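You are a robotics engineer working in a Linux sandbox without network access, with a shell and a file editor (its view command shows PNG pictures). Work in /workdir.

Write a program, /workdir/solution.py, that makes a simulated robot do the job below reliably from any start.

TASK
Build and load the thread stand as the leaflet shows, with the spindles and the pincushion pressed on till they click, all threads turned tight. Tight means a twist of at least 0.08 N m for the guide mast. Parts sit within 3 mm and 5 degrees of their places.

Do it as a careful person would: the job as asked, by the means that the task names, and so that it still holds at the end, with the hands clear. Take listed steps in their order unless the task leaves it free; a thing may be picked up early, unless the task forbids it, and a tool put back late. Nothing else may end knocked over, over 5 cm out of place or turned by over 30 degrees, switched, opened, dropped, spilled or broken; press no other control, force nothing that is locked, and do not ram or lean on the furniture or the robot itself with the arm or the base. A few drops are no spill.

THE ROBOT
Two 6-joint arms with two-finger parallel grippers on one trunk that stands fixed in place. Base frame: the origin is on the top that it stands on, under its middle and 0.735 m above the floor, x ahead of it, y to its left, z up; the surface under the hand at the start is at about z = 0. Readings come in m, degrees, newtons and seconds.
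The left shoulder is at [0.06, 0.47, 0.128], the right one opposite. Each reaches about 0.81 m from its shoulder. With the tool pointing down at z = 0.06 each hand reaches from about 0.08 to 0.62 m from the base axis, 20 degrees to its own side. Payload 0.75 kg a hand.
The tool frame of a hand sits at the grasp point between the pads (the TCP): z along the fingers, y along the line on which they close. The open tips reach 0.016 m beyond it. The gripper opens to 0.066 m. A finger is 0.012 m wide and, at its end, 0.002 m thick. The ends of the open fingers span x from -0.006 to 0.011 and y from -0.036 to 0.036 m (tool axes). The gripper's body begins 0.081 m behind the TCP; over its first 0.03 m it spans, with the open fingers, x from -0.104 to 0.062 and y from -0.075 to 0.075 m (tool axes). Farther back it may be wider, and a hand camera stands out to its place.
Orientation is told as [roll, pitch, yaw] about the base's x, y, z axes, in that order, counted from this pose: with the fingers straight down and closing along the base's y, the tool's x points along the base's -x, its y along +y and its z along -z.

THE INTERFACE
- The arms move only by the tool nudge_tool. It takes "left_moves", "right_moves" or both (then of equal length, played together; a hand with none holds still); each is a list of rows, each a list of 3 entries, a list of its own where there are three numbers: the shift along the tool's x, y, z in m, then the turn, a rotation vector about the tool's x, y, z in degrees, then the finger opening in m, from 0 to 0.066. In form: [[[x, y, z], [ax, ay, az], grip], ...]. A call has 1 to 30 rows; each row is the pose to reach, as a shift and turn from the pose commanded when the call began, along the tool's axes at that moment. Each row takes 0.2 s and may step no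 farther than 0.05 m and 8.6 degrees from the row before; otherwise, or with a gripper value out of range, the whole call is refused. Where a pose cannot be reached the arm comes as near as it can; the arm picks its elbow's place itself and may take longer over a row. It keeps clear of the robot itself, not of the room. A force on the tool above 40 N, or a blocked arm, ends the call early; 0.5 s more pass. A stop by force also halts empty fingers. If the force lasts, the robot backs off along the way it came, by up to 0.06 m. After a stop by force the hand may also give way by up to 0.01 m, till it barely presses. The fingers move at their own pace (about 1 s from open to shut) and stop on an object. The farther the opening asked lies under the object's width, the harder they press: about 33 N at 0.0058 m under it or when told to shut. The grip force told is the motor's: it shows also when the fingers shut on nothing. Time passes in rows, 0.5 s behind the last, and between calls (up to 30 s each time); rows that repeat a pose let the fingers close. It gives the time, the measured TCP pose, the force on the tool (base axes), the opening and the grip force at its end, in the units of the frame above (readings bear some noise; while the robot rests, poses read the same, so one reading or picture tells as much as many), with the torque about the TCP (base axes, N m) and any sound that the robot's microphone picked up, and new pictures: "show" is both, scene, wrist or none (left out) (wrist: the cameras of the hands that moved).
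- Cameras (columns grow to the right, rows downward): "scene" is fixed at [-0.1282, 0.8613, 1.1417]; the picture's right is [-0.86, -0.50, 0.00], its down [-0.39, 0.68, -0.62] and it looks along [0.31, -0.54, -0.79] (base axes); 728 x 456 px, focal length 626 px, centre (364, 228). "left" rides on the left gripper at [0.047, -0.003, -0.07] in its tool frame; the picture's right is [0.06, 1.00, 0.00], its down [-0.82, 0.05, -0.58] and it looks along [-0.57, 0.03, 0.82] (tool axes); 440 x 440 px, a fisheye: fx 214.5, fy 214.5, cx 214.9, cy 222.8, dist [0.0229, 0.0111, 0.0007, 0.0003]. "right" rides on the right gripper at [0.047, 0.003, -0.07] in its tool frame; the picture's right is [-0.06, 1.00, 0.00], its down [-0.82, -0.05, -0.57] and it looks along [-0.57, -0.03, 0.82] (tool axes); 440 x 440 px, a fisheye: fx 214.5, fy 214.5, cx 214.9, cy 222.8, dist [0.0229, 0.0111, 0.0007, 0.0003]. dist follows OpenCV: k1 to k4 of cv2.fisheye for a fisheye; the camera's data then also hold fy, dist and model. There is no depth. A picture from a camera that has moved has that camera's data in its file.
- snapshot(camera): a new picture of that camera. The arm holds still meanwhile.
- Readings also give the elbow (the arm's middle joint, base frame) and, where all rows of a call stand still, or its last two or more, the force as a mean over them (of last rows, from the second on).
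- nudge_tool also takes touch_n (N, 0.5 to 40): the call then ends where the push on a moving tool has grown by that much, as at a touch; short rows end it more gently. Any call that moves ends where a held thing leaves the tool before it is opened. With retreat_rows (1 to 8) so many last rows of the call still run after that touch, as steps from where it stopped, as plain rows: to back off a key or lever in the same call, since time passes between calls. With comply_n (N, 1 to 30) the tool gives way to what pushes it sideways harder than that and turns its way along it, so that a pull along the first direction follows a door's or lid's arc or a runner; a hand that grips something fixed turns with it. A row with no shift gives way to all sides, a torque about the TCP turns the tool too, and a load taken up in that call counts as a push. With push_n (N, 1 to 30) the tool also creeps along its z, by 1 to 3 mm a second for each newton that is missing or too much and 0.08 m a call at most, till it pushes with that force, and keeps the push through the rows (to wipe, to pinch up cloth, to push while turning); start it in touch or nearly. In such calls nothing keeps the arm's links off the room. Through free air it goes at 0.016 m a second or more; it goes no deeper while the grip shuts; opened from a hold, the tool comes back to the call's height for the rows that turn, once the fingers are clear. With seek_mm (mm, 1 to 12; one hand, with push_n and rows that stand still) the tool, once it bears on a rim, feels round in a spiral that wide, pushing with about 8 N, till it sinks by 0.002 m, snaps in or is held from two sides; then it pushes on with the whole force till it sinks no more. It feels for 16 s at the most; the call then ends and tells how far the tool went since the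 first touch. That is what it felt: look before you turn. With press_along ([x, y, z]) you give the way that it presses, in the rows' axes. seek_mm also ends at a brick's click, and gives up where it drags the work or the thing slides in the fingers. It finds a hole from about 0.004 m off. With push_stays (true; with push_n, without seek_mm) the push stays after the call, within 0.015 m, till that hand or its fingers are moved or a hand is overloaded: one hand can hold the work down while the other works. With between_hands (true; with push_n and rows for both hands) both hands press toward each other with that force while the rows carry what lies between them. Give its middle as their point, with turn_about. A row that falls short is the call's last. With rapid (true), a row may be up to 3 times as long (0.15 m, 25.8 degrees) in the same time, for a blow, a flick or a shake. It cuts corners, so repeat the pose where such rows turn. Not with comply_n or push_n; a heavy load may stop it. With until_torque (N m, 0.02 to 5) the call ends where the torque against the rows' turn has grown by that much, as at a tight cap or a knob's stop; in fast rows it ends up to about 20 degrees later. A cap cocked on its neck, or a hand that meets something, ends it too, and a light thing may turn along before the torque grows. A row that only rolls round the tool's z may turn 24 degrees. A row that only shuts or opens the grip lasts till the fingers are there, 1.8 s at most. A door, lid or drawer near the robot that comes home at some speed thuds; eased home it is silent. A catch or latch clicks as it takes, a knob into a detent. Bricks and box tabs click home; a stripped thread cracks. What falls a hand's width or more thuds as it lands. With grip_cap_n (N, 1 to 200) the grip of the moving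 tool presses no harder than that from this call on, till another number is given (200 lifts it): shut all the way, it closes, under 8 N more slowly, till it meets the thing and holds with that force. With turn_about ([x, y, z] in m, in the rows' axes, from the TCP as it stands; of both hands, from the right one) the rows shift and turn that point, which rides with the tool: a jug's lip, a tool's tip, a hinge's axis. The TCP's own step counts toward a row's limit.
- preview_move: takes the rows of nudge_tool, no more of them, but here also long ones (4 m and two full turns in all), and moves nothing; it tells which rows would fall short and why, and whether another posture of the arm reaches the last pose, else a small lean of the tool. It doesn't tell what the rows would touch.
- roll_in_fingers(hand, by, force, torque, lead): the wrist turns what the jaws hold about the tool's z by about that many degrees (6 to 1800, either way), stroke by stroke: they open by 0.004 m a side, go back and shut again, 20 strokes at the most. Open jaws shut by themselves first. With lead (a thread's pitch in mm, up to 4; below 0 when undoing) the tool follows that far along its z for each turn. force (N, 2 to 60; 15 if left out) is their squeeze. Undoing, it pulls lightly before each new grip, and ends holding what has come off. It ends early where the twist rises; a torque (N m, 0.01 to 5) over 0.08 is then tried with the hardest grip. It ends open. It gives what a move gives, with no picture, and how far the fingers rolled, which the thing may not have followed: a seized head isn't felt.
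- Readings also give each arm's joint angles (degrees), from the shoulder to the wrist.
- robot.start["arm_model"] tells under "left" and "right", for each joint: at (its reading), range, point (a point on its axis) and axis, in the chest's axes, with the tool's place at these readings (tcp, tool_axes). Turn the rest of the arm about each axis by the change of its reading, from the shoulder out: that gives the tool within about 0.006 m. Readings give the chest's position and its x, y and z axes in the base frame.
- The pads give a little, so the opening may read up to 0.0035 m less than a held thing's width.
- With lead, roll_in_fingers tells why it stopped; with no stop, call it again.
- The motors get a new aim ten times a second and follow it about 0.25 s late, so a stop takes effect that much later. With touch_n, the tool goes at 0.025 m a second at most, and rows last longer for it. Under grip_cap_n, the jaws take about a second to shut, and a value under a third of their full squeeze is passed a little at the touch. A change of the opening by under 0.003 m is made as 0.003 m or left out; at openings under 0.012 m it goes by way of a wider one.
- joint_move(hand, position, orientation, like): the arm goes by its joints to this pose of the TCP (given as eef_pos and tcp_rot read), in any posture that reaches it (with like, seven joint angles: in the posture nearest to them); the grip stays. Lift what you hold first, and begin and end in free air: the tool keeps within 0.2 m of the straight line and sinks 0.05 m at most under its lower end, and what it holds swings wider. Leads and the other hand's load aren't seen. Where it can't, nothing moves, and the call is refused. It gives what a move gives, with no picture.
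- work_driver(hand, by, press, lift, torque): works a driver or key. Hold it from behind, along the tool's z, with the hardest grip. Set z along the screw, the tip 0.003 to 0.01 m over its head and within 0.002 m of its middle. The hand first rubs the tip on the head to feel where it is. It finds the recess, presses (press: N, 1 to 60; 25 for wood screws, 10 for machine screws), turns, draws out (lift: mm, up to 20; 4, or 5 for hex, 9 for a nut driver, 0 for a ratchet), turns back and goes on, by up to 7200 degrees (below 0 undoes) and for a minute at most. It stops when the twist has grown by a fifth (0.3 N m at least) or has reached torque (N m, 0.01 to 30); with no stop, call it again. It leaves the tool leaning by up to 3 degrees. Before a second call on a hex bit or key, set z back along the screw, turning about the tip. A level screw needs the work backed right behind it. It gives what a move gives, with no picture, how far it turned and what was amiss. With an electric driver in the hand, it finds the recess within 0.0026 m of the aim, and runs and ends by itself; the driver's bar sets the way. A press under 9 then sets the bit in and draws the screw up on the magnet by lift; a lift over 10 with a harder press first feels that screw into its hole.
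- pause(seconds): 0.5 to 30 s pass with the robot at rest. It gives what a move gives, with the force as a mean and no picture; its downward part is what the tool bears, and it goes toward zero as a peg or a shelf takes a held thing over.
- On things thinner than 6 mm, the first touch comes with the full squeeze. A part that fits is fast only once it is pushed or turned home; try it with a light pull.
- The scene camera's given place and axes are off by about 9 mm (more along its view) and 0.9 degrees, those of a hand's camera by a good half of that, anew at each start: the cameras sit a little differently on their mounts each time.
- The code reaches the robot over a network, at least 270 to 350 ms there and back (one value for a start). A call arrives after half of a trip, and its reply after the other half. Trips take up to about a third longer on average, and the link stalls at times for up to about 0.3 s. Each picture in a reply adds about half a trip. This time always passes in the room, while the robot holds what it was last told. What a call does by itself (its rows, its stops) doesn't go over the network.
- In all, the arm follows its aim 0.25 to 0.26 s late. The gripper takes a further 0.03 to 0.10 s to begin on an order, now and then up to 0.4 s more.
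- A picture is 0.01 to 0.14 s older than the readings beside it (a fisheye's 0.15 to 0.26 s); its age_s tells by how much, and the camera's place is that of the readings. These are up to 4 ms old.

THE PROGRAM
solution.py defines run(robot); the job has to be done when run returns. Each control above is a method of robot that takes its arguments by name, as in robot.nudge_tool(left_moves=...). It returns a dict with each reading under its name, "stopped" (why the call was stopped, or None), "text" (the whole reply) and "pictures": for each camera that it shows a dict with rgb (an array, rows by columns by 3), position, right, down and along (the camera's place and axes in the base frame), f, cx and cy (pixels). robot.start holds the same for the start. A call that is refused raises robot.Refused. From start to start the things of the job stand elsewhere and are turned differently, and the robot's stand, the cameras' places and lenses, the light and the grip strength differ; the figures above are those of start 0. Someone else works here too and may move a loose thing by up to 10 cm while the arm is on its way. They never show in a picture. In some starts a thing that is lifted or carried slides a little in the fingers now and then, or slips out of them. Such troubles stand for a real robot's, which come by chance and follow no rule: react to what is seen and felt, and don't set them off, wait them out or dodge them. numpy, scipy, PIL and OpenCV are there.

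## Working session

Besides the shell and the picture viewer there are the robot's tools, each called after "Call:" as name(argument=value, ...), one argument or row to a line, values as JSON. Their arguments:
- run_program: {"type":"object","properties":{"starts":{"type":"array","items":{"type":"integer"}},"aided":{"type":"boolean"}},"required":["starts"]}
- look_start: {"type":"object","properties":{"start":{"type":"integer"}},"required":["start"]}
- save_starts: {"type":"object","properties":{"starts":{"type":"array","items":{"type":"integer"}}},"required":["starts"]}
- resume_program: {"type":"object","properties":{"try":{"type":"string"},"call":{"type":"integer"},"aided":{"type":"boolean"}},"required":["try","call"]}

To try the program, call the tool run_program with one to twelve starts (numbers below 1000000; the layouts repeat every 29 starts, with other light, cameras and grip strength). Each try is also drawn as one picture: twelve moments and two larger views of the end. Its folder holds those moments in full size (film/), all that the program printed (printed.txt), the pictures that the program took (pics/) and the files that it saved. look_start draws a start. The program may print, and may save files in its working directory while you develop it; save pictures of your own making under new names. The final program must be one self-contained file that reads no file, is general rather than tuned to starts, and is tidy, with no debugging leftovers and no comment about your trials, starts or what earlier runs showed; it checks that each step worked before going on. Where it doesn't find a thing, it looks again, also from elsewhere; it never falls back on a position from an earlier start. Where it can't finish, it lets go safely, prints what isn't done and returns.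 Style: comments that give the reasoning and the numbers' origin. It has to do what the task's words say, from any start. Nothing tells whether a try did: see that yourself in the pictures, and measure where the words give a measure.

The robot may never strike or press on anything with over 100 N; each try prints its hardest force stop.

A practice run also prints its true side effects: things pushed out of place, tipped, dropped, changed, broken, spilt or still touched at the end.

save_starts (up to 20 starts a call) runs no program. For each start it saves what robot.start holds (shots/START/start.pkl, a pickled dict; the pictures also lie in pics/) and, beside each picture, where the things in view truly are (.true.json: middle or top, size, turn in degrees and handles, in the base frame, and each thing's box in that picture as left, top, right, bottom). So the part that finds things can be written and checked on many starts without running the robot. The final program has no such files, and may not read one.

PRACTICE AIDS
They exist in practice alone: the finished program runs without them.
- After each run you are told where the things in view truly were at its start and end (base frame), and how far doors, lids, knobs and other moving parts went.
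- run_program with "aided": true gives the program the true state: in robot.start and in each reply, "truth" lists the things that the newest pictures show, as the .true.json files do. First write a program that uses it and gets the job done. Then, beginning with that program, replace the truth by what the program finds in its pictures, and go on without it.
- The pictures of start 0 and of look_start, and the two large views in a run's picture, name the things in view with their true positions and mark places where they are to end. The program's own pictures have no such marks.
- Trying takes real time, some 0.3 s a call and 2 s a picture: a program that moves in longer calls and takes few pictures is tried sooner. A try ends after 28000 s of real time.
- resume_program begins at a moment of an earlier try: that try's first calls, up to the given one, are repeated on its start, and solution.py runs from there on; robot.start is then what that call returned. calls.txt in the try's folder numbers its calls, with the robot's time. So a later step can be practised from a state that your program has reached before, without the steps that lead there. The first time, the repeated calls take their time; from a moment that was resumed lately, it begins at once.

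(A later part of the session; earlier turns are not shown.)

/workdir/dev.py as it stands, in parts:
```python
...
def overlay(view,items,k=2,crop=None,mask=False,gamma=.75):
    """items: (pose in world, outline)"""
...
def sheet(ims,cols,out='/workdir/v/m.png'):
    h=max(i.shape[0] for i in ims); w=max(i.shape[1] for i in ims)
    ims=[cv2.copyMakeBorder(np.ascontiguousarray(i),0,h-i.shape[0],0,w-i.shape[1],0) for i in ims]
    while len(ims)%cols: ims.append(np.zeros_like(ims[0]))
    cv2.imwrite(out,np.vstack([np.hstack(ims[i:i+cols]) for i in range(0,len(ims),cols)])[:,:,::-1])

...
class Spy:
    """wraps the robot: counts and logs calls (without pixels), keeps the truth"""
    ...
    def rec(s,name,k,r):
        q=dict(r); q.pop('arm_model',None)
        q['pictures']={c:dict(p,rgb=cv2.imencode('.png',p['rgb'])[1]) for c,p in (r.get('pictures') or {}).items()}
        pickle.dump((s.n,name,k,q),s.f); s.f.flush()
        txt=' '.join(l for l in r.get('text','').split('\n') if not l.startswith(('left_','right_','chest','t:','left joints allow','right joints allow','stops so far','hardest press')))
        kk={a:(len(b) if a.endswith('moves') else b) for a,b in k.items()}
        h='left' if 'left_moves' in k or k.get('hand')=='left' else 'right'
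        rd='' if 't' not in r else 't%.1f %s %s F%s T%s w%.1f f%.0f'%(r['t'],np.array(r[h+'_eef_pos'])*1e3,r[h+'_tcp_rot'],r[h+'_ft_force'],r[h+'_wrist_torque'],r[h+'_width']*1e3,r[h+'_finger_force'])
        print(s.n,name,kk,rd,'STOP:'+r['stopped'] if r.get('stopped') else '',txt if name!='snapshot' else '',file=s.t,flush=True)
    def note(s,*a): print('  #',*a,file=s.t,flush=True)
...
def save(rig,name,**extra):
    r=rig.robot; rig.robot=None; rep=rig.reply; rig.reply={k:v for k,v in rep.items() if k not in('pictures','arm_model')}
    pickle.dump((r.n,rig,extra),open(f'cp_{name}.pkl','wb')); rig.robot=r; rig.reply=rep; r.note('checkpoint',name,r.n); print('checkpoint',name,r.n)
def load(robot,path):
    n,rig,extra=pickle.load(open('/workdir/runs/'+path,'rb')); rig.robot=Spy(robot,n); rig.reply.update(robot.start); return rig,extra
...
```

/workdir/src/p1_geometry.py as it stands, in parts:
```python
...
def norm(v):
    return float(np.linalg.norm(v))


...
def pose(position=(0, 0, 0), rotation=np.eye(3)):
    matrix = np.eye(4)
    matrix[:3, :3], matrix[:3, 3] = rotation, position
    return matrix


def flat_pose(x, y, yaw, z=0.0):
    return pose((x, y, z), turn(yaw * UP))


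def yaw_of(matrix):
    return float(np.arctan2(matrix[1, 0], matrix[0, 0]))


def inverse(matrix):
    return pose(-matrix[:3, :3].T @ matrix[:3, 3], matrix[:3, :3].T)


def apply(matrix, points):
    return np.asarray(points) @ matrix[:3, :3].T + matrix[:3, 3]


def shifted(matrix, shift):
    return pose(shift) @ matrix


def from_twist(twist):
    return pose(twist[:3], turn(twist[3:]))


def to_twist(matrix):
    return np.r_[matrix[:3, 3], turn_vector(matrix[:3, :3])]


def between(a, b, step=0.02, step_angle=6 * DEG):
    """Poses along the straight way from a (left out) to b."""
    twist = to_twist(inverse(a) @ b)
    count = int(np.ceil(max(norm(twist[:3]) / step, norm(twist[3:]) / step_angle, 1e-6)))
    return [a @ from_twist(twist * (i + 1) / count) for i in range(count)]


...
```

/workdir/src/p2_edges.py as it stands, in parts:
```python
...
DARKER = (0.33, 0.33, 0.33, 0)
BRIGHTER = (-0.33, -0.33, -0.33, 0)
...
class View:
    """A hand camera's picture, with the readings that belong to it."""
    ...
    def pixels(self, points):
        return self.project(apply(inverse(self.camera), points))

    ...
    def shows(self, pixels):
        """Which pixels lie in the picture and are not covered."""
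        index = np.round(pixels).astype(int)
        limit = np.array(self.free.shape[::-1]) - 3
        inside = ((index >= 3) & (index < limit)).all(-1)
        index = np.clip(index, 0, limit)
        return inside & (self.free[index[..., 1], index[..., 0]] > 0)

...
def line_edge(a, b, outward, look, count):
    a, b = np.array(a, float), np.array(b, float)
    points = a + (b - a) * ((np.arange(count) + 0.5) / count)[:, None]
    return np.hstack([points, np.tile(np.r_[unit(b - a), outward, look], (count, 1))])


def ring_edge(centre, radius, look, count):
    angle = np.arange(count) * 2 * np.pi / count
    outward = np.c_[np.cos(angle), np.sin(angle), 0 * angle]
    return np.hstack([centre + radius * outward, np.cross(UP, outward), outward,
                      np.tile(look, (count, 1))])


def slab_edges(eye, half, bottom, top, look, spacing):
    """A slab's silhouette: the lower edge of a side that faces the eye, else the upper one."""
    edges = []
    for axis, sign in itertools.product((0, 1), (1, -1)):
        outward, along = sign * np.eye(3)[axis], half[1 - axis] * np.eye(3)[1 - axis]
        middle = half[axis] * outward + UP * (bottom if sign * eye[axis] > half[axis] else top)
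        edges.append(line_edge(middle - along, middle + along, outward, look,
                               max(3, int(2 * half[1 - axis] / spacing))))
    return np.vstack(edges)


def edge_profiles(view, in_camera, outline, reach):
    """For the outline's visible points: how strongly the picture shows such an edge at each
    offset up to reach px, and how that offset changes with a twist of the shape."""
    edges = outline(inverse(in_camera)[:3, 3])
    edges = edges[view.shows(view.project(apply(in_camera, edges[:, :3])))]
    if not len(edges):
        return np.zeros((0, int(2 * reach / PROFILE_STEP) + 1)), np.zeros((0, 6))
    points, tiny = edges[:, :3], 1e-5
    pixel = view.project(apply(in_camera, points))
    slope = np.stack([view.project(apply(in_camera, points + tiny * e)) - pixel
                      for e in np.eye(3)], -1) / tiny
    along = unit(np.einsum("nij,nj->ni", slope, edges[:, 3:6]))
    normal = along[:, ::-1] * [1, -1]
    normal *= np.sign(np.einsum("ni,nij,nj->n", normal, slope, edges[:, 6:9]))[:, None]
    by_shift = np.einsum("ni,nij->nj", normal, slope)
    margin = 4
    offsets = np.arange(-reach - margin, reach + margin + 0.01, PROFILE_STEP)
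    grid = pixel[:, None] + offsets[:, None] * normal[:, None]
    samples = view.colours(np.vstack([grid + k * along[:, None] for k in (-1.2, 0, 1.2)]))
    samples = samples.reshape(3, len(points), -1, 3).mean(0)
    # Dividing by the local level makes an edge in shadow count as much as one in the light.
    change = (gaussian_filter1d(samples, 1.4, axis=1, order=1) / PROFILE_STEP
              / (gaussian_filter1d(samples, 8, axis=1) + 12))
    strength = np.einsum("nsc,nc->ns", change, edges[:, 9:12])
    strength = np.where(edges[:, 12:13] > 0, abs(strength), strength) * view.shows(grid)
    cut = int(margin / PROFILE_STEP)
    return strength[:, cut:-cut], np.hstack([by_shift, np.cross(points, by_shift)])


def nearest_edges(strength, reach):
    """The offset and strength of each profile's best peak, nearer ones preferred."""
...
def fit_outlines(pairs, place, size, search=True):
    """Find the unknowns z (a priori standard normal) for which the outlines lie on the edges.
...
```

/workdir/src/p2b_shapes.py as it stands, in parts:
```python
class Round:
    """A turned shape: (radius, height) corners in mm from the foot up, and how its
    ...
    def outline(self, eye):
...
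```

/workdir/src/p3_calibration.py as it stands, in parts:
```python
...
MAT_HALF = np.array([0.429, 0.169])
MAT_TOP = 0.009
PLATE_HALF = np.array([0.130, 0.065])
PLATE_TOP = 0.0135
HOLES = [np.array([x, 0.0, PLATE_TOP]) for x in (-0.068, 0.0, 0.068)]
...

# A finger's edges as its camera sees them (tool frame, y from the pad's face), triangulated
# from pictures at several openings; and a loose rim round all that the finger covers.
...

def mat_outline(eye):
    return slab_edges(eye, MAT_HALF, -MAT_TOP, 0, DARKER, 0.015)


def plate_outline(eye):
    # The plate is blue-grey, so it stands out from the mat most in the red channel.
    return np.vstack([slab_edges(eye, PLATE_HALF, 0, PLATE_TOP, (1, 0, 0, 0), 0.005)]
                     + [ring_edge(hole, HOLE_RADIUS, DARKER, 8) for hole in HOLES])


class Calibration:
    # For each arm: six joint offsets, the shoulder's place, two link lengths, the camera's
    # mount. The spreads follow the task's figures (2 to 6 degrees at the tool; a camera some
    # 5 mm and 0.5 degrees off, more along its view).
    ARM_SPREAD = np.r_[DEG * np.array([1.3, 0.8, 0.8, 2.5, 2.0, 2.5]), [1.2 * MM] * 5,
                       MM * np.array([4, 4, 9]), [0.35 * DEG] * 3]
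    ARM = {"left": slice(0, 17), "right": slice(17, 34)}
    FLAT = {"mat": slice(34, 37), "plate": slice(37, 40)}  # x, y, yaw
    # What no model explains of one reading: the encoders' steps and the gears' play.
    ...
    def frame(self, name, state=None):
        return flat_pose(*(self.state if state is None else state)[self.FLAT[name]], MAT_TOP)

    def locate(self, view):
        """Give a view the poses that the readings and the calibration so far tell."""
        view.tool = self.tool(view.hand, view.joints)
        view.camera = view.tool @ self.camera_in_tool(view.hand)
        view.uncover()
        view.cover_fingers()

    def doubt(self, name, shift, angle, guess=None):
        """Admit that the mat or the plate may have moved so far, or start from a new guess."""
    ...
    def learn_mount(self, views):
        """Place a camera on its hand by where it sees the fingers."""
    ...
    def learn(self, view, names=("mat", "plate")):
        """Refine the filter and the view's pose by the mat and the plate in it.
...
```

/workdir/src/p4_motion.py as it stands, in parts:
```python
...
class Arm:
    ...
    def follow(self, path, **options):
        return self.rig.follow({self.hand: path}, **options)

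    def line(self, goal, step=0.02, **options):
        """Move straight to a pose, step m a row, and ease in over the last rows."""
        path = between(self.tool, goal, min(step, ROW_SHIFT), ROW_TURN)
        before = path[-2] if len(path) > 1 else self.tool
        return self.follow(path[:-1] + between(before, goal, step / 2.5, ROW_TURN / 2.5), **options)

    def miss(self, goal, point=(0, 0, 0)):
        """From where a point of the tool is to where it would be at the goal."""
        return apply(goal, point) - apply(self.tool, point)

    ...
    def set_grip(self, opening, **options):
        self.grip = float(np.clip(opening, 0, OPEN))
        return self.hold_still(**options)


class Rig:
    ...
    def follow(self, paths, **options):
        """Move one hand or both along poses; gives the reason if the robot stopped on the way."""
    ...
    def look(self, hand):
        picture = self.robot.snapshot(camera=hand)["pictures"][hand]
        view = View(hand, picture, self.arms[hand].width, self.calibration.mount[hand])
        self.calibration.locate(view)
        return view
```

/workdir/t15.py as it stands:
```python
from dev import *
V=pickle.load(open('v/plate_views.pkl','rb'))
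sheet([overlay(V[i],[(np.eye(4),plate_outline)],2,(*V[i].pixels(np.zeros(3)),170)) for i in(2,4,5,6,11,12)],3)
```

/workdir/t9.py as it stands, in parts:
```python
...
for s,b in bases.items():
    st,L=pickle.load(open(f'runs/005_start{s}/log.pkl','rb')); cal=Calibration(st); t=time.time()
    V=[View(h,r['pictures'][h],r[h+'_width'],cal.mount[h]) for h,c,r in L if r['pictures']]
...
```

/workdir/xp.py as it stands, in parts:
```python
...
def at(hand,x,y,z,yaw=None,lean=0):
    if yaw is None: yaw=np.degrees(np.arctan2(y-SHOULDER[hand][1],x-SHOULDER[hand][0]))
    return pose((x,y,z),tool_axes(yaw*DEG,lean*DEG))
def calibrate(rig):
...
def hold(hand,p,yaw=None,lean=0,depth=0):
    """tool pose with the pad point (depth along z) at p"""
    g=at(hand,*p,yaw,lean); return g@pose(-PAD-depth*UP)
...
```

View /workdir/v/m.png

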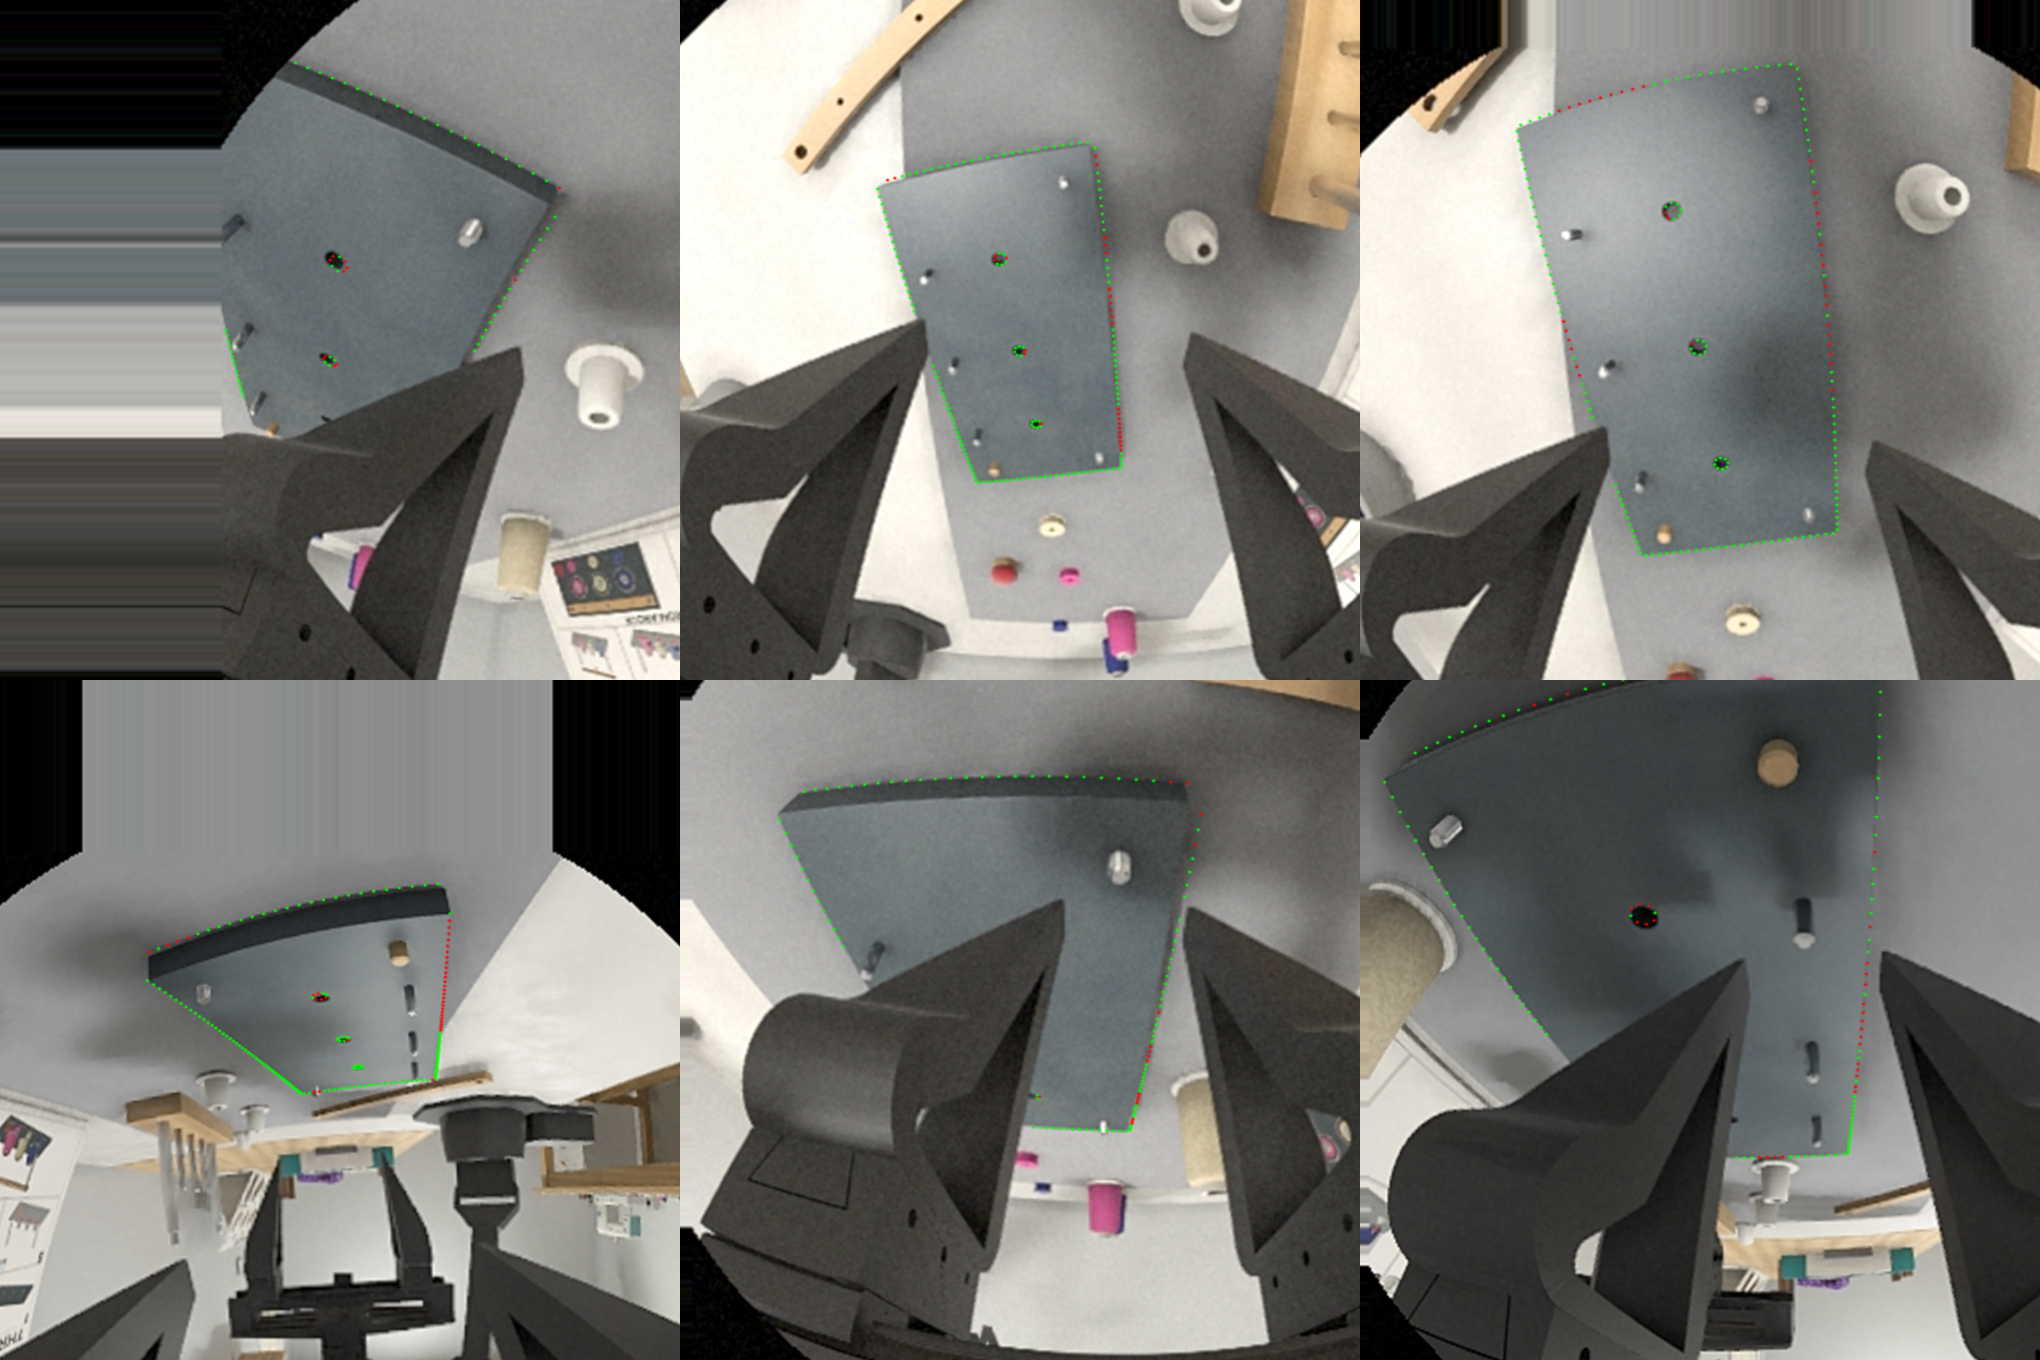

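```bash
cd /workdir && cat > t16.py <<'E'
from dev import *
V=pickle.load(open('v/plate_views.pkl','rb'))
ims=[]
def chroma(rgb):
    f=cv2.GaussianBlur(rgb.astype(np.float32),(0,0),.8)+4; l=np.log(f); c=(l[...,1]+l[...,2])/2-l[...,0]; return np.uint8(np.clip((c-np.median(c))*600+90,0,255))[...,None].repeat(3,2)
for i in(2,5,6,11,12): ims.append(chroma(V[i].rgb))
for s in(0,3,12,21):
    st,L=pickle.load(open(f'runs/005_start{s}/log.pkl','rb')); P=[r['pictures'][h]['rgb'] for h,c,r in L if r['pictures']]
    ims+=[chroma(P[8]),chroma(P[34])]
ims+=[P[8],P[34]]
sheet([cv2.resize(i,None,fx=.85,fy=.85,interpolation=cv2.INTER_AREA) for i in ims],5)
E
python3 t16.py
```

```text
(no output)
```

View /workdir/v/m.png

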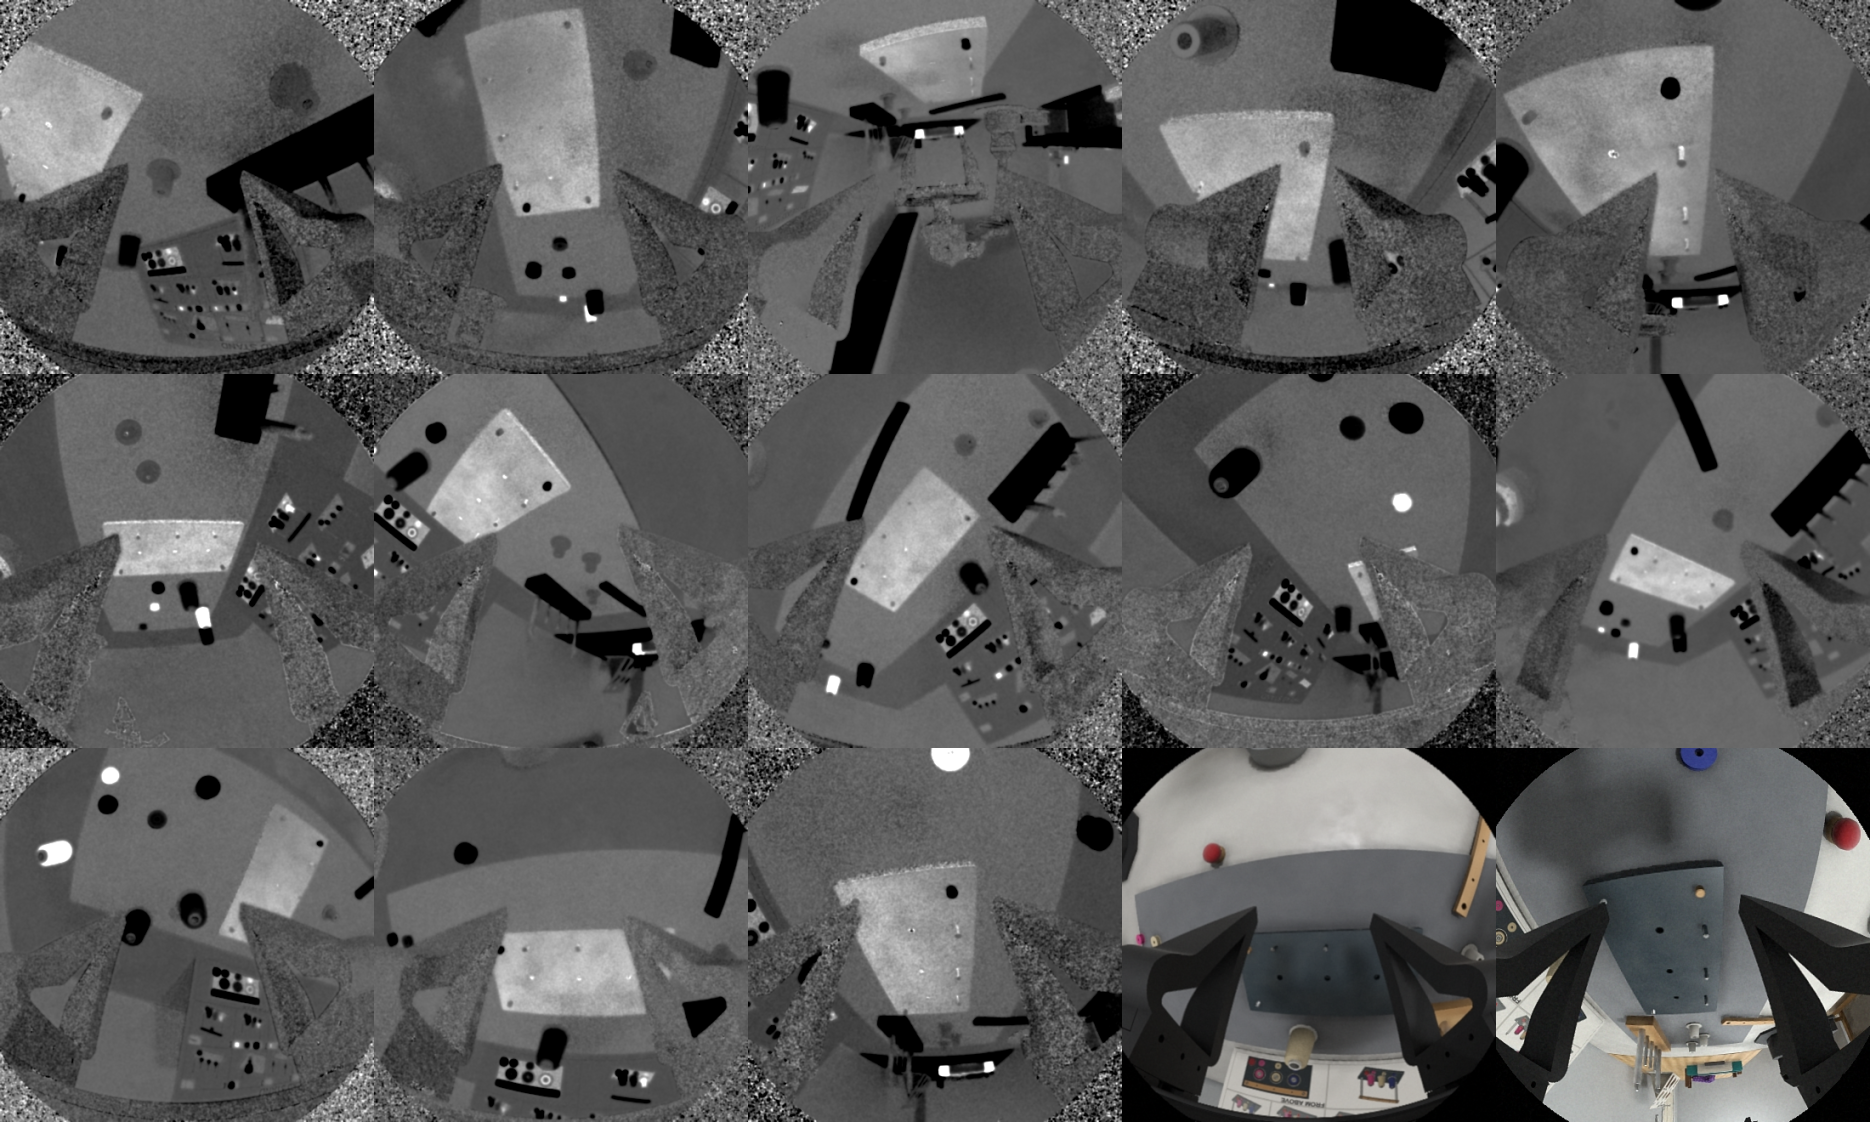

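```bash
cd /workdir && python3 - <<'E'
s=open('src/p3_calibration.py').read()
a=s.index("PLATE_TOP ="); b=s.index("# A finger's edges")
s=s[:a]+'''PLATE_TOP = 0.014
HOLES = [np.array([x, 0.0, PLATE_TOP]) for x in (-0.068, 0.0, 0.068)]
HOLE_RADIUS = 0.004
PINS = [np.array([x, -0.0465, PLATE_TOP]) for x in (-0.068, 0.0, 0.068)]
STUDS = [np.array([x, 0.044, PLATE_TOP]) for x in (-0.110, 0.110)]
PEG = np.array([0.110, -0.0435, PLATE_TOP])
STUD_SHAPE = Round([(3, 0), (3, 8), (2, 9)], BRIGHTER, spacing=2)
PEG_SHAPE = Round([(4, 0), (4, 8)], (-0.8, 0.2, 0.5, 0), spacing=2)

'''+s[b:]
a=s.index("def mat_outline"); b=s.index("class Calibration")
s=s[:a]+'''def mat_outline(eye):
    return slab_edges(eye, MAT_HALF, -MAT_TOP, 0, DARKER, DARKER, 0.015)


def plate_outline(eye):
    # The plate is told by its blue-green tint, which the shadow beside it lacks.
    edges = [slab_edges(eye, PLATE_HALF, 0, PLATE_TOP, (1.6, -0.65, -0.65, 0), (2, -1, -1, 0), 0.006)]
    edges += [ring_edge(hole, HOLE_RADIUS, DARKER, 10) for hole in HOLES]
    for place, shape in ((STUDS[0], STUD_SHAPE), (STUDS[1], STUD_SHAPE), (PEG, PEG_SHAPE)):
        edges.append(shape.outline(eye - place) + np.r_[place, np.zeros(10)])
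    return np.vstack(edges)


'''+s[b:]
open('src/p3_calibration.py','w').write(s)
s=open('src/p2_edges.py').read()
a=s.index("def slab_edges"); b=s.index("def edge_profiles")
s=s[:a]+'''def slab_edges(eye, half, bottom, top, side_look, top_look, spacing):
    """A slab's silhouette: the lower edge of a side that faces the eye, else the upper one."""
    edges = []
    for axis, sign in itertools.product((0, 1), (1, -1)):
        outward, along = sign * np.eye(3)[axis], half[1 - axis] * np.eye(3)[1 - axis]
        facing = sign * eye[axis] > half[axis]
        middle = half[axis] * outward + UP * (bottom if facing else top)
        edges.append(line_edge(middle - along, middle + along, outward, side_look if facing else top_look,
                               max(3, int(2 * half[1 - axis] / spacing))))
    return np.vstack(edges)


'''+s[b:]
open('src/p2_edges.py','w').write(s)
E
cat > t17.py <<'E'
import dev
from dev import *
V=pickle.load(open('v/plate_views.pkl','rb'))
bases={3:(.38,.05,-90),21:(.38,.05,-90),0:(.399,-.003,-179),12:(.379,-.02,-177)}
for s,b in bases.items():
    st,L=pickle.load(open(f'runs/005_start{s}/log.pkl','rb')); cal=Calibration(st)
    W=[View(h,r['pictures'][h],r[h+'_width'],cal.mount[h]) for h,c,r in L if r['pictures']]
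    cal.learn_mount(W[22:25]),cal.learn_mount(W[48:51]); cal.doubt('mat',.01,.02,(.385,.045,-np.pi/2)); cal.doubt('plate',.01,.03,(b[0]+.008,b[1]-.005,b[2]*DEG+.02)); E=[]
    for v in W[:22]+W[26:48]:
        cal.locate(v); p=inverse(cal.frame('plate'))@v.tool; r=cal.learn(v); e=to_twist(inverse(p)@inverse(cal.frame('plate'))@v.tool)
        E.append(np.r_[e[:3]/MM,e[3:]/DEG,r['plate'][0]/max(1,r['plate'][1]),r['mat'][0]/max(1,r['mat'][1])]); v.camera=inverse(cal.frame('plate'))@v.camera
        if r['plate'][1]>150 and norm(v.camera[:3,3])<.2: V.append(v)
    E=np.array(E); print(np.sqrt((E[np.r_[5:22,27:44],:6]**2).mean(0)),E[:,6:].mean(0))
print(len(V))
sp=np.r_[[1.5*MM]*3,[.4*DEG]*3]
def refit():
    for v in V:
        C=inverse(v.camera); f=fit_outlines([(v,plate_outline)],lambda z:[C@from_twist(sp*z)],6); v.camera=inverse(C@from_twist(sp*f.z))
refit()
def offs(outline,name):
    J=[];D=[];Wt=[]
    for v in V:
        st,j=edge_profiles(v,inverse(v.camera),outline,3); d,h=nearest_edges(st,3); ok=(h>.03)&(abs(d)<2)
        if len(j): E=outline(v.camera[:3,3]); E=E[v.shows(v.pixels(E[:,:3]))]; J.append(np.c_[j[:,:3],(j[:,:3]*E[:,6:9]).sum(1)][ok]); D.append(d[ok])
    J=np.vstack(J);D=np.concatenate(D); x=np.linalg.lstsq(J,D,rcond=None)[0]; print(name,len(D),x/MM,np.std(D-J@x).round(2))
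for i,h in enumerate(HOLES): offs(lambda e:ring_edge(h,HOLE_RADIUS,DARKER,10),'hole')
for place,shape in((STUDS[0],STUD_SHAPE),(STUDS[1],STUD_SHAPE),(PEG,PEG_SHAPE)): offs(lambda e:shape.outline(e-place)+np.r_[place,np.zeros(10)],'stud')
for p in PINS: offs(lambda e:Round([(2.5,14),(1.5,16)],BRIGHTER,spacing=1).outline(e-p)+np.r_[p,np.zeros(10)],'pin')
S=lambda e:slab_edges(e,PLATE_HALF,0,PLATE_TOP,(1.6,-.65,-.65,0),(2,-1,-1,0),.006)
offs(lambda e:S(e)[S(e)[:,2]>0],'top'); offs(lambda e:S(e)[S(e)[:,2]==0],'bottom')
sheet([overlay(V[i],[(np.eye(4),plate_outline)],1.6,(*V[i].pixels(np.zeros(3)),170)) for i in(2,4,5,6,11,12)],3)
E
python3 t17.py
```

```text
[0.39 0.43 0.41 0.07 0.1  0.08] [0.88 0.87]
[0.44 0.43 0.4  0.06 0.08 0.05] [0.87 0.87]
[0.46 0.47 0.55 0.06 0.07 0.07] [0.84 0.85]
[0.48 0.44 0.51 0.07 0.07 0.05] [0.83 0.88]
17
hole 106 [-0.12 -0.23  0.18 -0.01] 0.42
hole 119 [-0.11 -0.26  0.07 -0.04] 0.34
hole 144 [-0.02 -0.39  0.12 -0.04] 0.3
stud 190 [ 0.07  0.5  -0.25 -0.38] 0.81
stud 157 [ 0.01  1.29  0.41 -0.45] 0.89
stud 275 [-0.02  0.05  0.71  0.01] 0.39
pin 171 [ 0.   -0.06  0.74 -0.34] 0.5
pin 209 [-0.13 -0.03  0.38 -0.25] 0.5
pin 217 [ 0.01  0.05  0.28 -0.17] 0.53
top 949 [ 0.   -0.11  0.05 -0.1 ] 0.49
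bottom 461 [0.19 0.08 0.28 0.2 ] 0.36
```

View /workdir/v/m.png

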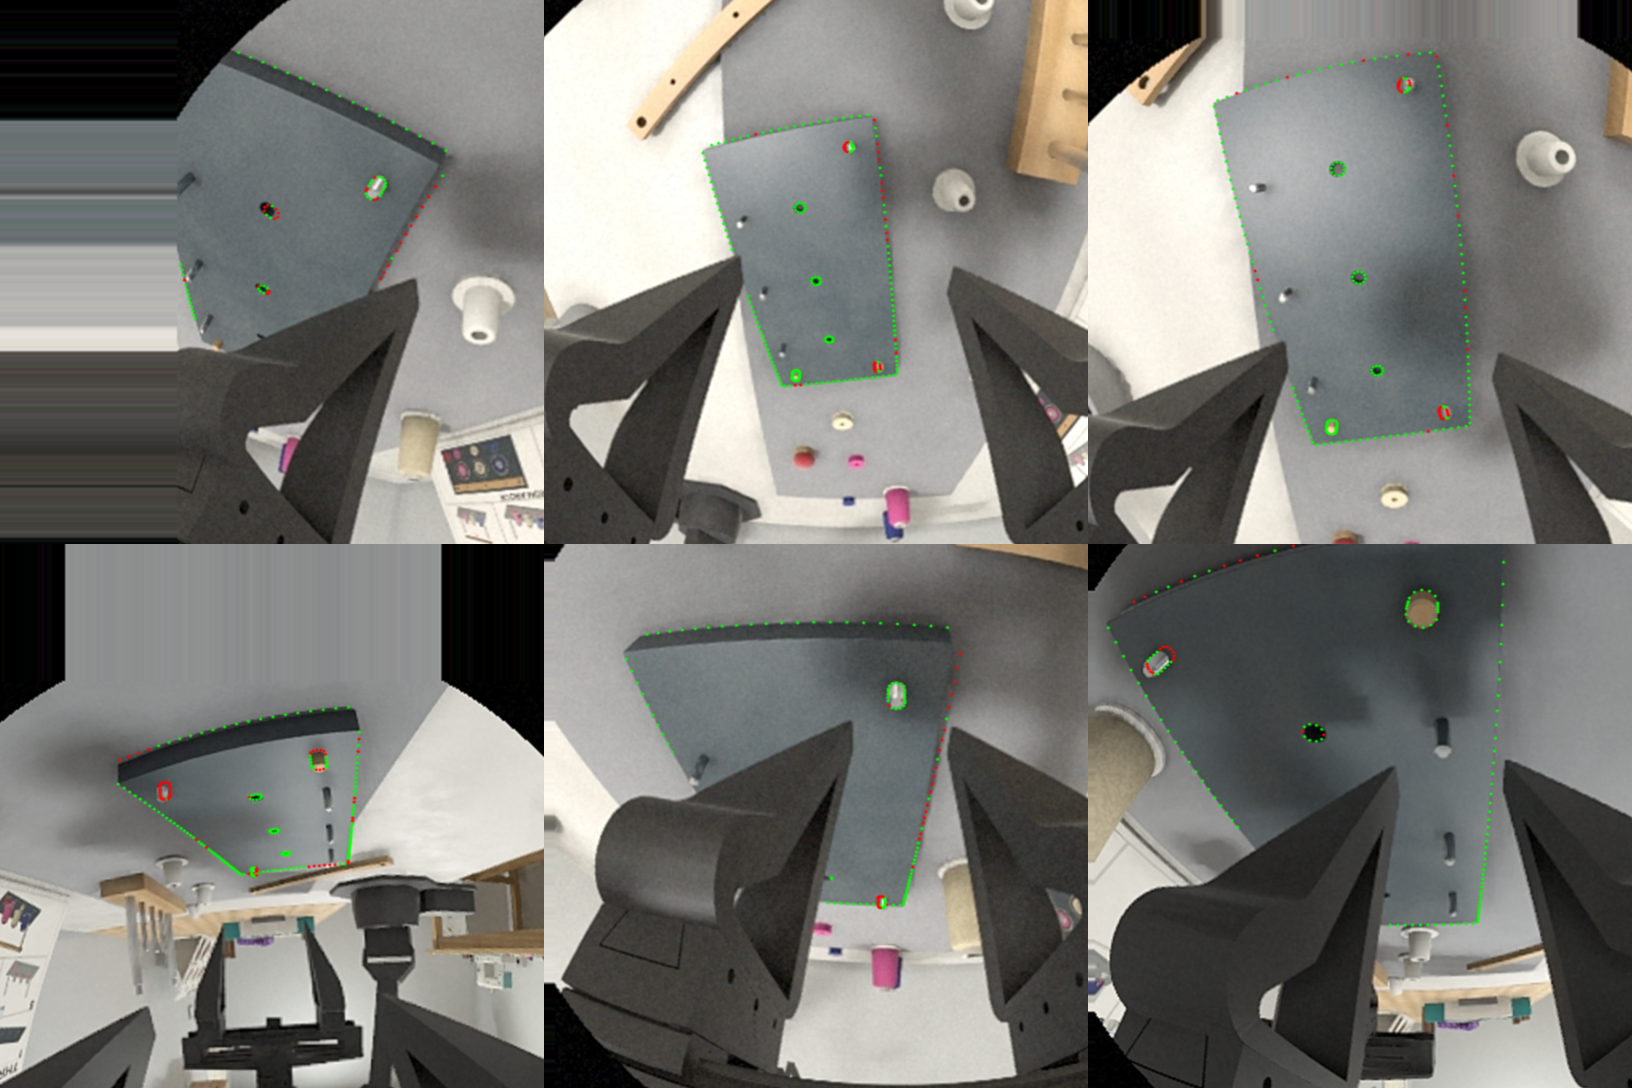

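```bash
cd /workdir && cat > t17.py <<'E'
import dev
from dev import *
V=pickle.load(open('v/plate_views.pkl','rb'))
S=lambda e:slab_edges(e,PLATE_HALF,0,PLATE_TOP,(1.6,-.65,-.65,0),(2,-1,-1,0),.006)
bare=lambda e:np.vstack([S(e)]+[ring_edge(h,HOLE_RADIUS,DARKER,10) for h in HOLES]); dev.plate_outline=bare
bases={3:(.38,.05,-90),21:(.38,.05,-90),0:(.399,-.003,-179),12:(.379,-.02,-177)}
for s,b in bases.items():
    st,L=pickle.load(open(f'runs/005_start{s}/log.pkl','rb')); cal=Calibration(st)
    W=[View(h,r['pictures'][h],r[h+'_width'],cal.mount[h]) for h,c,r in L if r['pictures']]
    cal.learn_mount(W[22:25]),cal.learn_mount(W[48:51]); cal.doubt('mat',.01,.02,(.385,.045,-np.pi/2)); cal.doubt('plate',.01,.03,(b[0]+.008,b[1]-.005,b[2]*DEG+.02)); E=[]
    for v in W[:22]+W[26:48]:
        cal.locate(v); p=inverse(cal.frame('plate'))@v.tool; r=cal.learn(v); e=to_twist(inverse(p)@inverse(cal.frame('plate'))@v.tool)
        E.append(np.r_[e[:3]/MM,e[3:]/DEG,r['plate'][0]/max(1,r['plate'][1]),r['mat'][0]/max(1,r['mat'][1])]); v.camera=inverse(cal.frame('plate'))@v.camera
        if r['plate'][1]>110 and norm(v.camera[:3,3])<.22: V.append(v)
    E=np.array(E); print(np.sqrt((E[np.r_[5:22,27:44],:6]**2).mean(0)),E[:,6:].mean(0))
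print(len(V))
for k in(3,1):
  sp=np.r_[[k*MM]*3,[.2*k*DEG]*3]
  for v in V:
    C=inverse(v.camera); f=fit_outlines([(v,bare)],lambda z:[C@from_twist(sp*z)],6); v.camera=inverse(C@from_twist(sp*f.z)); v.q=f.found[0]/f.seen[0]
print(np.array([v.q for v in V]))
def where(p,shape,name):
    sp=np.array([1.5,1.5,.7])*MM; W=[v for v in V if v.q>.85]
    f=fit_outlines([(v,shape.outline) for v in W],lambda z:[inverse(v.camera)@pose(p+sp*z) for v in W],3); print(name,(p+sp*f.z)/MM,f.found.sum(),f.seen.sum())
for p in STUDS: where(p+.001*EY,STUD_SHAPE,'stud'); where(p+.001*EY,Round([(2.8,0),(2.8,8),(2,9)],(-1.5,.6,.6,0),spacing=2),'stud')
where(PEG,PEG_SHAPE,'peg')
for p in PINS: where(p,Round([(2.3,14.5),(1.5,16)],BRIGHTER,spacing=1),'pin')
sheet([overlay(V[i],[(np.eye(4),bare)],1.6,(*V[i].pixels(np.zeros(3)),170)) for i in(2,4,5,6,11,12)],3)
E
python3 t17.py
```

```text
[0.43 0.39 0.44 0.08 0.11 0.07] [0.96 0.87]
[0.49 0.45 0.43 0.07 0.09 0.05] [0.96 0.88]
[0.45 0.43 0.54 0.05 0.07 0.07] [0.93 0.85]
[0.48 0.47 0.57 0.06 0.06 0.06] [0.91 0.88]
23
[0.98 0.86 0.97 0.94 0.95 0.9  0.85 0.95 0.98 0.92 0.99 0.97 0.96 0.95 0.93 0.99 0.97 0.93 0.93 0.98 0.96 0.96 0.81]
stud [-110.23   47.07   14.29] 238.0 310
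stud [-110.28   47.03   14.32] 275.0 316
stud [110.12  47.24  14.29] 243.0 336
stud [110.08  46.97  14.51] 277.0 342
peg [110.16 -43.22  14.79] 315.0 335
pin [-68.2  -46.37  14.31] 241.0 252
pin [  0.02 -46.37  14.25] 263.0 283
pin [ 68.17 -46.37  14.28] 236.0 278
```

```bash
cd /workdir && python3 - <<'E'
s=open('src/p3_calibration.py').read()
s=s.replace("[x, 0.044, PLATE_TOP]","[x, 0.047, PLATE_TOP]").replace("-0.0435","-0.043").replace("Round([(3, 0), (3, 8), (2, 9)], BRIGHTER, spacing=2)","Round([(2.8, 0), (2.8, 8), (2, 9)], (-1.5, 0.6, 0.6, 0), spacing=2)").replace("Round([(4, 0), (4, 8)], (-0.8","Round([(4, 0), (4, 9)], (-0.8")
open('src/p3_calibration.py','w').write(s)
E
cat >> xp.py <<'E'
MAST=Round([(7,0),(7,136),(3.8,136),(3.8,148),(3,149)],ANY_SHADE,spacing=3)
SPINDLE=Round([(3.9,0),(3.9,89),(3,90)],ANY_SHADE,spacing=3)
def above(shape,z):
    def f(eye): e=shape.outline(eye); return e[e[:,2]>z]
    return f
def fit_part(views,outline,M,shift=(4,4,1),tilt=1):
    sp=np.r_[np.array(shift)*MM,tilt*DEG,tilt*DEG,0]; P=lambda z:M@from_twist(sp*np.r_[z,0])
    f=fit_outlines([(v,outline) for v in views],lambda z:[inverse(v.camera)@P(z) for v in views],5); return P(f.z),f
def seen(rig,h,g=None):
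    if g is not None: rig.arms[h].line(g,.04)
    v=rig.look(h); r=rig.calibration.learn(v); rig.robot.note({k:(int(a),int(b)) for k,(a,b) in r.items()}); return v
def slide(rig,G):
    cal=rig.calibration; note=rig.robot.note; H={'left':STUDS[0],'right':PINS[2]}
    for h,a in rig.arms.items():
        g=lambda:hold(h,apply(cal.frame('plate'),H[h]+.003*UP),-90*SIDE[h],15,.016)
        a.grip=.03; a.line(shifted(g(),.16*UP),.04); a.line(shifted(g(),.025*UP)); seen(rig,h)
        a.line(g(),.008); note(a.miss(g())/MM); a.set_grip(0)
    F=cal.frame('plate'); P=between(F,G,.006,2*DEG)
    note(rig.follow({h:[shifted(a.tool,apply(p,H[h])-apply(F,H[h])) for p in P] for h,a in rig.arms.items()}))
    for h,a in rig.arms.items(): a.set_grip(.03); a.line(shifted(a.tool,.05*UP))
    cal.doubt('plate',.005,.05,(*G[:2,3],yaw_of(G)))
    for h,a in rig.arms.items(): a.grip=OPEN; seen(rig,h,at(h,.29,.1+.2*SIDE[h],.22,-90*SIDE[h]))
E
cat > solution.py <<'E'
import sys; sys.path.insert(0,'/workdir')
from xp import *
def run(robot):
    rig=Rig(Spy(robot)); calibrate(rig); cal=rig.calibration; note=rig.robot.note
    slide(rig,flat_pose(.275,.09,-92*DEG,MAT_TOP)); save(rig,'moved')
    L,R=rig.arms['left'],rig.arms['right']
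    V=[seen(rig,'left',at('left',*p)) for p in((.38,.3,.21,0,10),(.45,.33,.21,-60),(.42,.2,.21,20))]
    parts={}
    for n,y in(('m0',.24),('s0',.285),('s1',.33),('s2',.375),('m1',.42)):
        S=MAST if n[0]=='m' else SPINDLE
        M,f=fit_part(V,above(S,.024),pose((.465,y,.013)),(4,4,.5),1); parts[n]=M; note(n,M[:3,3]/MM,M[:3,2],f.found,f.seen)
    cv2.imwrite('o1.png',np.hstack([overlay(v,[(M,above(MAST if n[0]=='m' else SPINDLE,.024)) for n,M in parts.items()],1.5) for v in V])[::-1,::-1,::-1])
    save(rig,'rack',parts=parts)
    M=parts['m0']; g=hold('left',apply(M,(0,0,.100)),0,0,.008)
    L.grip=.04; L.line(shifted(g,.08*UP)); L.line(g,.012); note(L.miss(g)/MM); L.set_grip(0); rig.look('left')
    inh=inverse(L.tool)@M; note(inh)
    L.line(shifted(L.tool,.05*UP),.01); rig.look('left')
    st=lambda z:hold('left',apply(cal.frame('plate'),STUDS[1]+(z+.1)*UP),-60,0,.008)
    L.line(st(.05)); seen(rig,'left'); seen(rig,'right',at('right',.25,-.13,.07,60,60))
    save(rig,'held',parts=parts,inh=inh)
E
```

```text
(no output)
```

Call:
run_program(
  starts=[18],
  aided=true,
)

```text
start 18: the program ran to its end; ended at 155 s after 77 calls; force stops 0; side effects: cones mast1 is still touched; picture: runs/011_start18/film.png
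truly, at the start (base frame, m): thread stand base middle [0.38, 0.05, 0.024], turned -90.0 degrees; cone holder middle [0.402, 0.455, 0.024], turned -87.0 degrees; quilting thread cone middle [0.395, -0.396, 0.039], turned 86.0 degrees; large metal bobbin middle [0.38, -0.194, 0.015], turned -130.0 degrees; cone holder middle [0.349, 0.479, 0.024], turned 105.0 degrees; quilting thread cone middle [0.512, 0.087, 0.042], turned -56.0 degrees; large metal bobbin middle [0.379, -0.304, 0.015], turned 120.0 degrees; cone holder middle [0.329, 0.385, 0.024], turned 14.0 degrees; quilting thread cone middle [0.545, -0.324, 0.042], turned 157.0 degrees; large metal bobbin middle [0.335, -0.253, 0.015], turned -21.0 degrees; thread guide bar middle [0.258, 0.343, 0.014], turned -79.0 degrees; steel spindle middle [0.47, 0.375, 0.058], turned 90.0 degrees; steel spindle middle [0.47, 0.33, 0.058], turned 90.0 degrees; steel spindle middle [0.47, 0.285, 0.058], turned 90.0 degrees; guide mast middle [0.47, 0.42, 0.088], turned 90.0 degrees; guide mast middle [0.47, 0.24, 0.088], turned 90.0 degrees
truly, at the end (base frame, m): thread stand base middle [0.28, 0.089, 0.024], turned -88.0 degrees; cone holder middle [0.402, 0.455, 0.024], turned -88.0 degrees; large metal bobbin middle [0.38, -0.194, 0.015], turned -130.0 degrees; cone holder middle [0.349, 0.479, 0.024], turned 105.0 degrees; quilting thread cone middle [0.512, 0.087, 0.042], turned -56.0 degrees; cone holder middle [0.329, 0.385, 0.024], turned 14.0 degrees; quilting thread cone middle [0.545, -0.324, 0.042], turned 157.0 degrees; large metal bobbin middle [0.335, -0.253, 0.015], turned -21.0 degrees; thread guide bar middle [0.258, 0.343, 0.014], turned -79.0 degrees; steel spindle middle [0.47, 0.375,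 0.058], turned 90.0 degrees; steel spindle middle [0.47, 0.33, 0.058], turned 90.0 degrees; steel spindle middle [0.47, 0.285, 0.058], turned 90.0 degrees; guide mast middle [0.47, 0.42, 0.088], turned 90.0 degrees; guide mast middle [0.351, 0.018, 0.146], turned 40.0 degrees; red pincushion middle [0.159, 0.078, 0.014], turned -79.0 degrees; thread project board middle [0.38, 0.05, 0.005], turned -90.0 degrees
checkpoint moved 61
checkpoint rack 67
checkpoint held 77
```

```bash
cd /workdir && cut -c1-200 runs/011_start18/trace.txt | grep -v snapshot | sed -n '/checkpoint moved/,$p'; python3 - <<'E'
import cv2,glob,numpy as np
f=sorted(glob.glob('/workdir/runs/011_start18/pics/*t.png'))[-4:]
a=cv2.imread('/workdir/runs/011_start18/o1.png'); b=np.hstack([cv2.resize(cv2.imread(x)[::-1,::-1],(495,495),interpolation=cv2.INTER_CUBIC) for x in f])
cv2.imwrite('/workdir/v/m.png',np.vstack([a,b]))
E
```

```text
  # checkpoint moved 61
62 nudge_tool {'left_moves': 21} t126.0 [382.7 302.9 204.6] [1.9, -10.4, 1.7] F[-5.9, 3.0, -2.6] T[0.06, 0.2, 0.04] w66.0 f0  
  # {'mat': (39, 40), 'plate': (75, 87)}
64 nudge_tool {'left_moves': 15} t130.4 [450.7 330.6 208.8] [0.7, 1.2, -58.3] F[-7.2, 1.6, -2.8] T[-0.03, -0.2, 0.04] w66.0 f0  
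  # {'mat': (69, 92), 'plate': (81, 90)}
66 nudge_tool {'left_moves': 19} t135.9 [421.  204.1 209.7] [1.5, -1.6, 22.0] F[-4.1, 2.6, -0.5] T[0.09, 0.17, 0.03] w66.0 f0  
  # {'mat': (61, 65), 'plate': (45, 101)}
  # m0 [470.37 237.96  12.36] [-0. -0.  1.] [24. 37. 49.] [29 55 55]
  # s0 [470.34 283.89  12.65] [ 0.01 -0.01  1.  ] [28. 36. 35.] [42 43 42]
  # s1 [469.02 329.99  12.84] [ 0.01 -0.01  1.  ] [24. 39.  0.] [42 42  0]
  # s2 [470.68 372.99  12.65] [-0.01  0.    1.  ] [35. 38.  0.] [42 43  0]
  # m1 [469.96 417.05  13.02] [0.   0.01 1.  ] [ 6. 35.  0.] [ 6 54  0]
  # checkpoint rack 67
68 nudge_tool {'left_moves': 7} t139.0 [474.  237.5 199.5] [1.1, -0.9, 1.9] F[-8.6, 4.5, -4.2] T[-0.04, -0.23, 0.0] w39.9 f0  
69 nudge_tool {'left_moves': 9} t141.7 [473.8 241.8 120.8] [1.6, -0.9, 1.2] F[0.9, 0.5, 2.3] T[0.0, 0.12, -0.01] w39.9 f0  
  # [ 0.08 -1.89 -0.22]
70 nudge_tool {'left_moves': 1} t143.2 [474.2 242.2 119.2] [1.9, -0.8, 1.1] F[0.6, -1.2, 4.8] T[0.08, 0.19, -0.01] w12.5 f31  
  # [[-1.    0.01 -0.    0.  ]
 [ 0.01  1.    0.01 -0.  ]
 [ 0.    0.01 -1.    0.11]
 [ 0.    0.    0.    1.  ]]
72 nudge_tool {'left_moves': 8} t146.3 [473.8 242.3 171.6] [2.0, -0.8, 1.5] F[1.4, -1.2, -4.8] T[-0.17, -0.15, -0.04] w12.5 f31  
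74 nudge_tool {'left_moves': 17} t150.4 [354.1  15.3 177.2] [1.9, 0.2, -48.3] F[-7.9, 12.0, -5.3] T[-0.2, -0.07, -0.03] w12.5 f31  left hand out of reach, approached as far as the arm can: row 13 (row
  # {'mat': (39, 46), 'plate': (155, 168)}
76 nudge_tool {'right_moves': 16} t154.4 [ 260.2 -129.6   96.8] [0.7, -46.1, 61.7] F[2.4, -1.0, 2.1] T[-0.04, 0.09, 0.13] w66.0 f0  right hand out of reach, approached as far as the arm can: row 12 (r
  # {'mat': (43, 75), 'plate': (125, 200)}
  # checkpoint held 77
```

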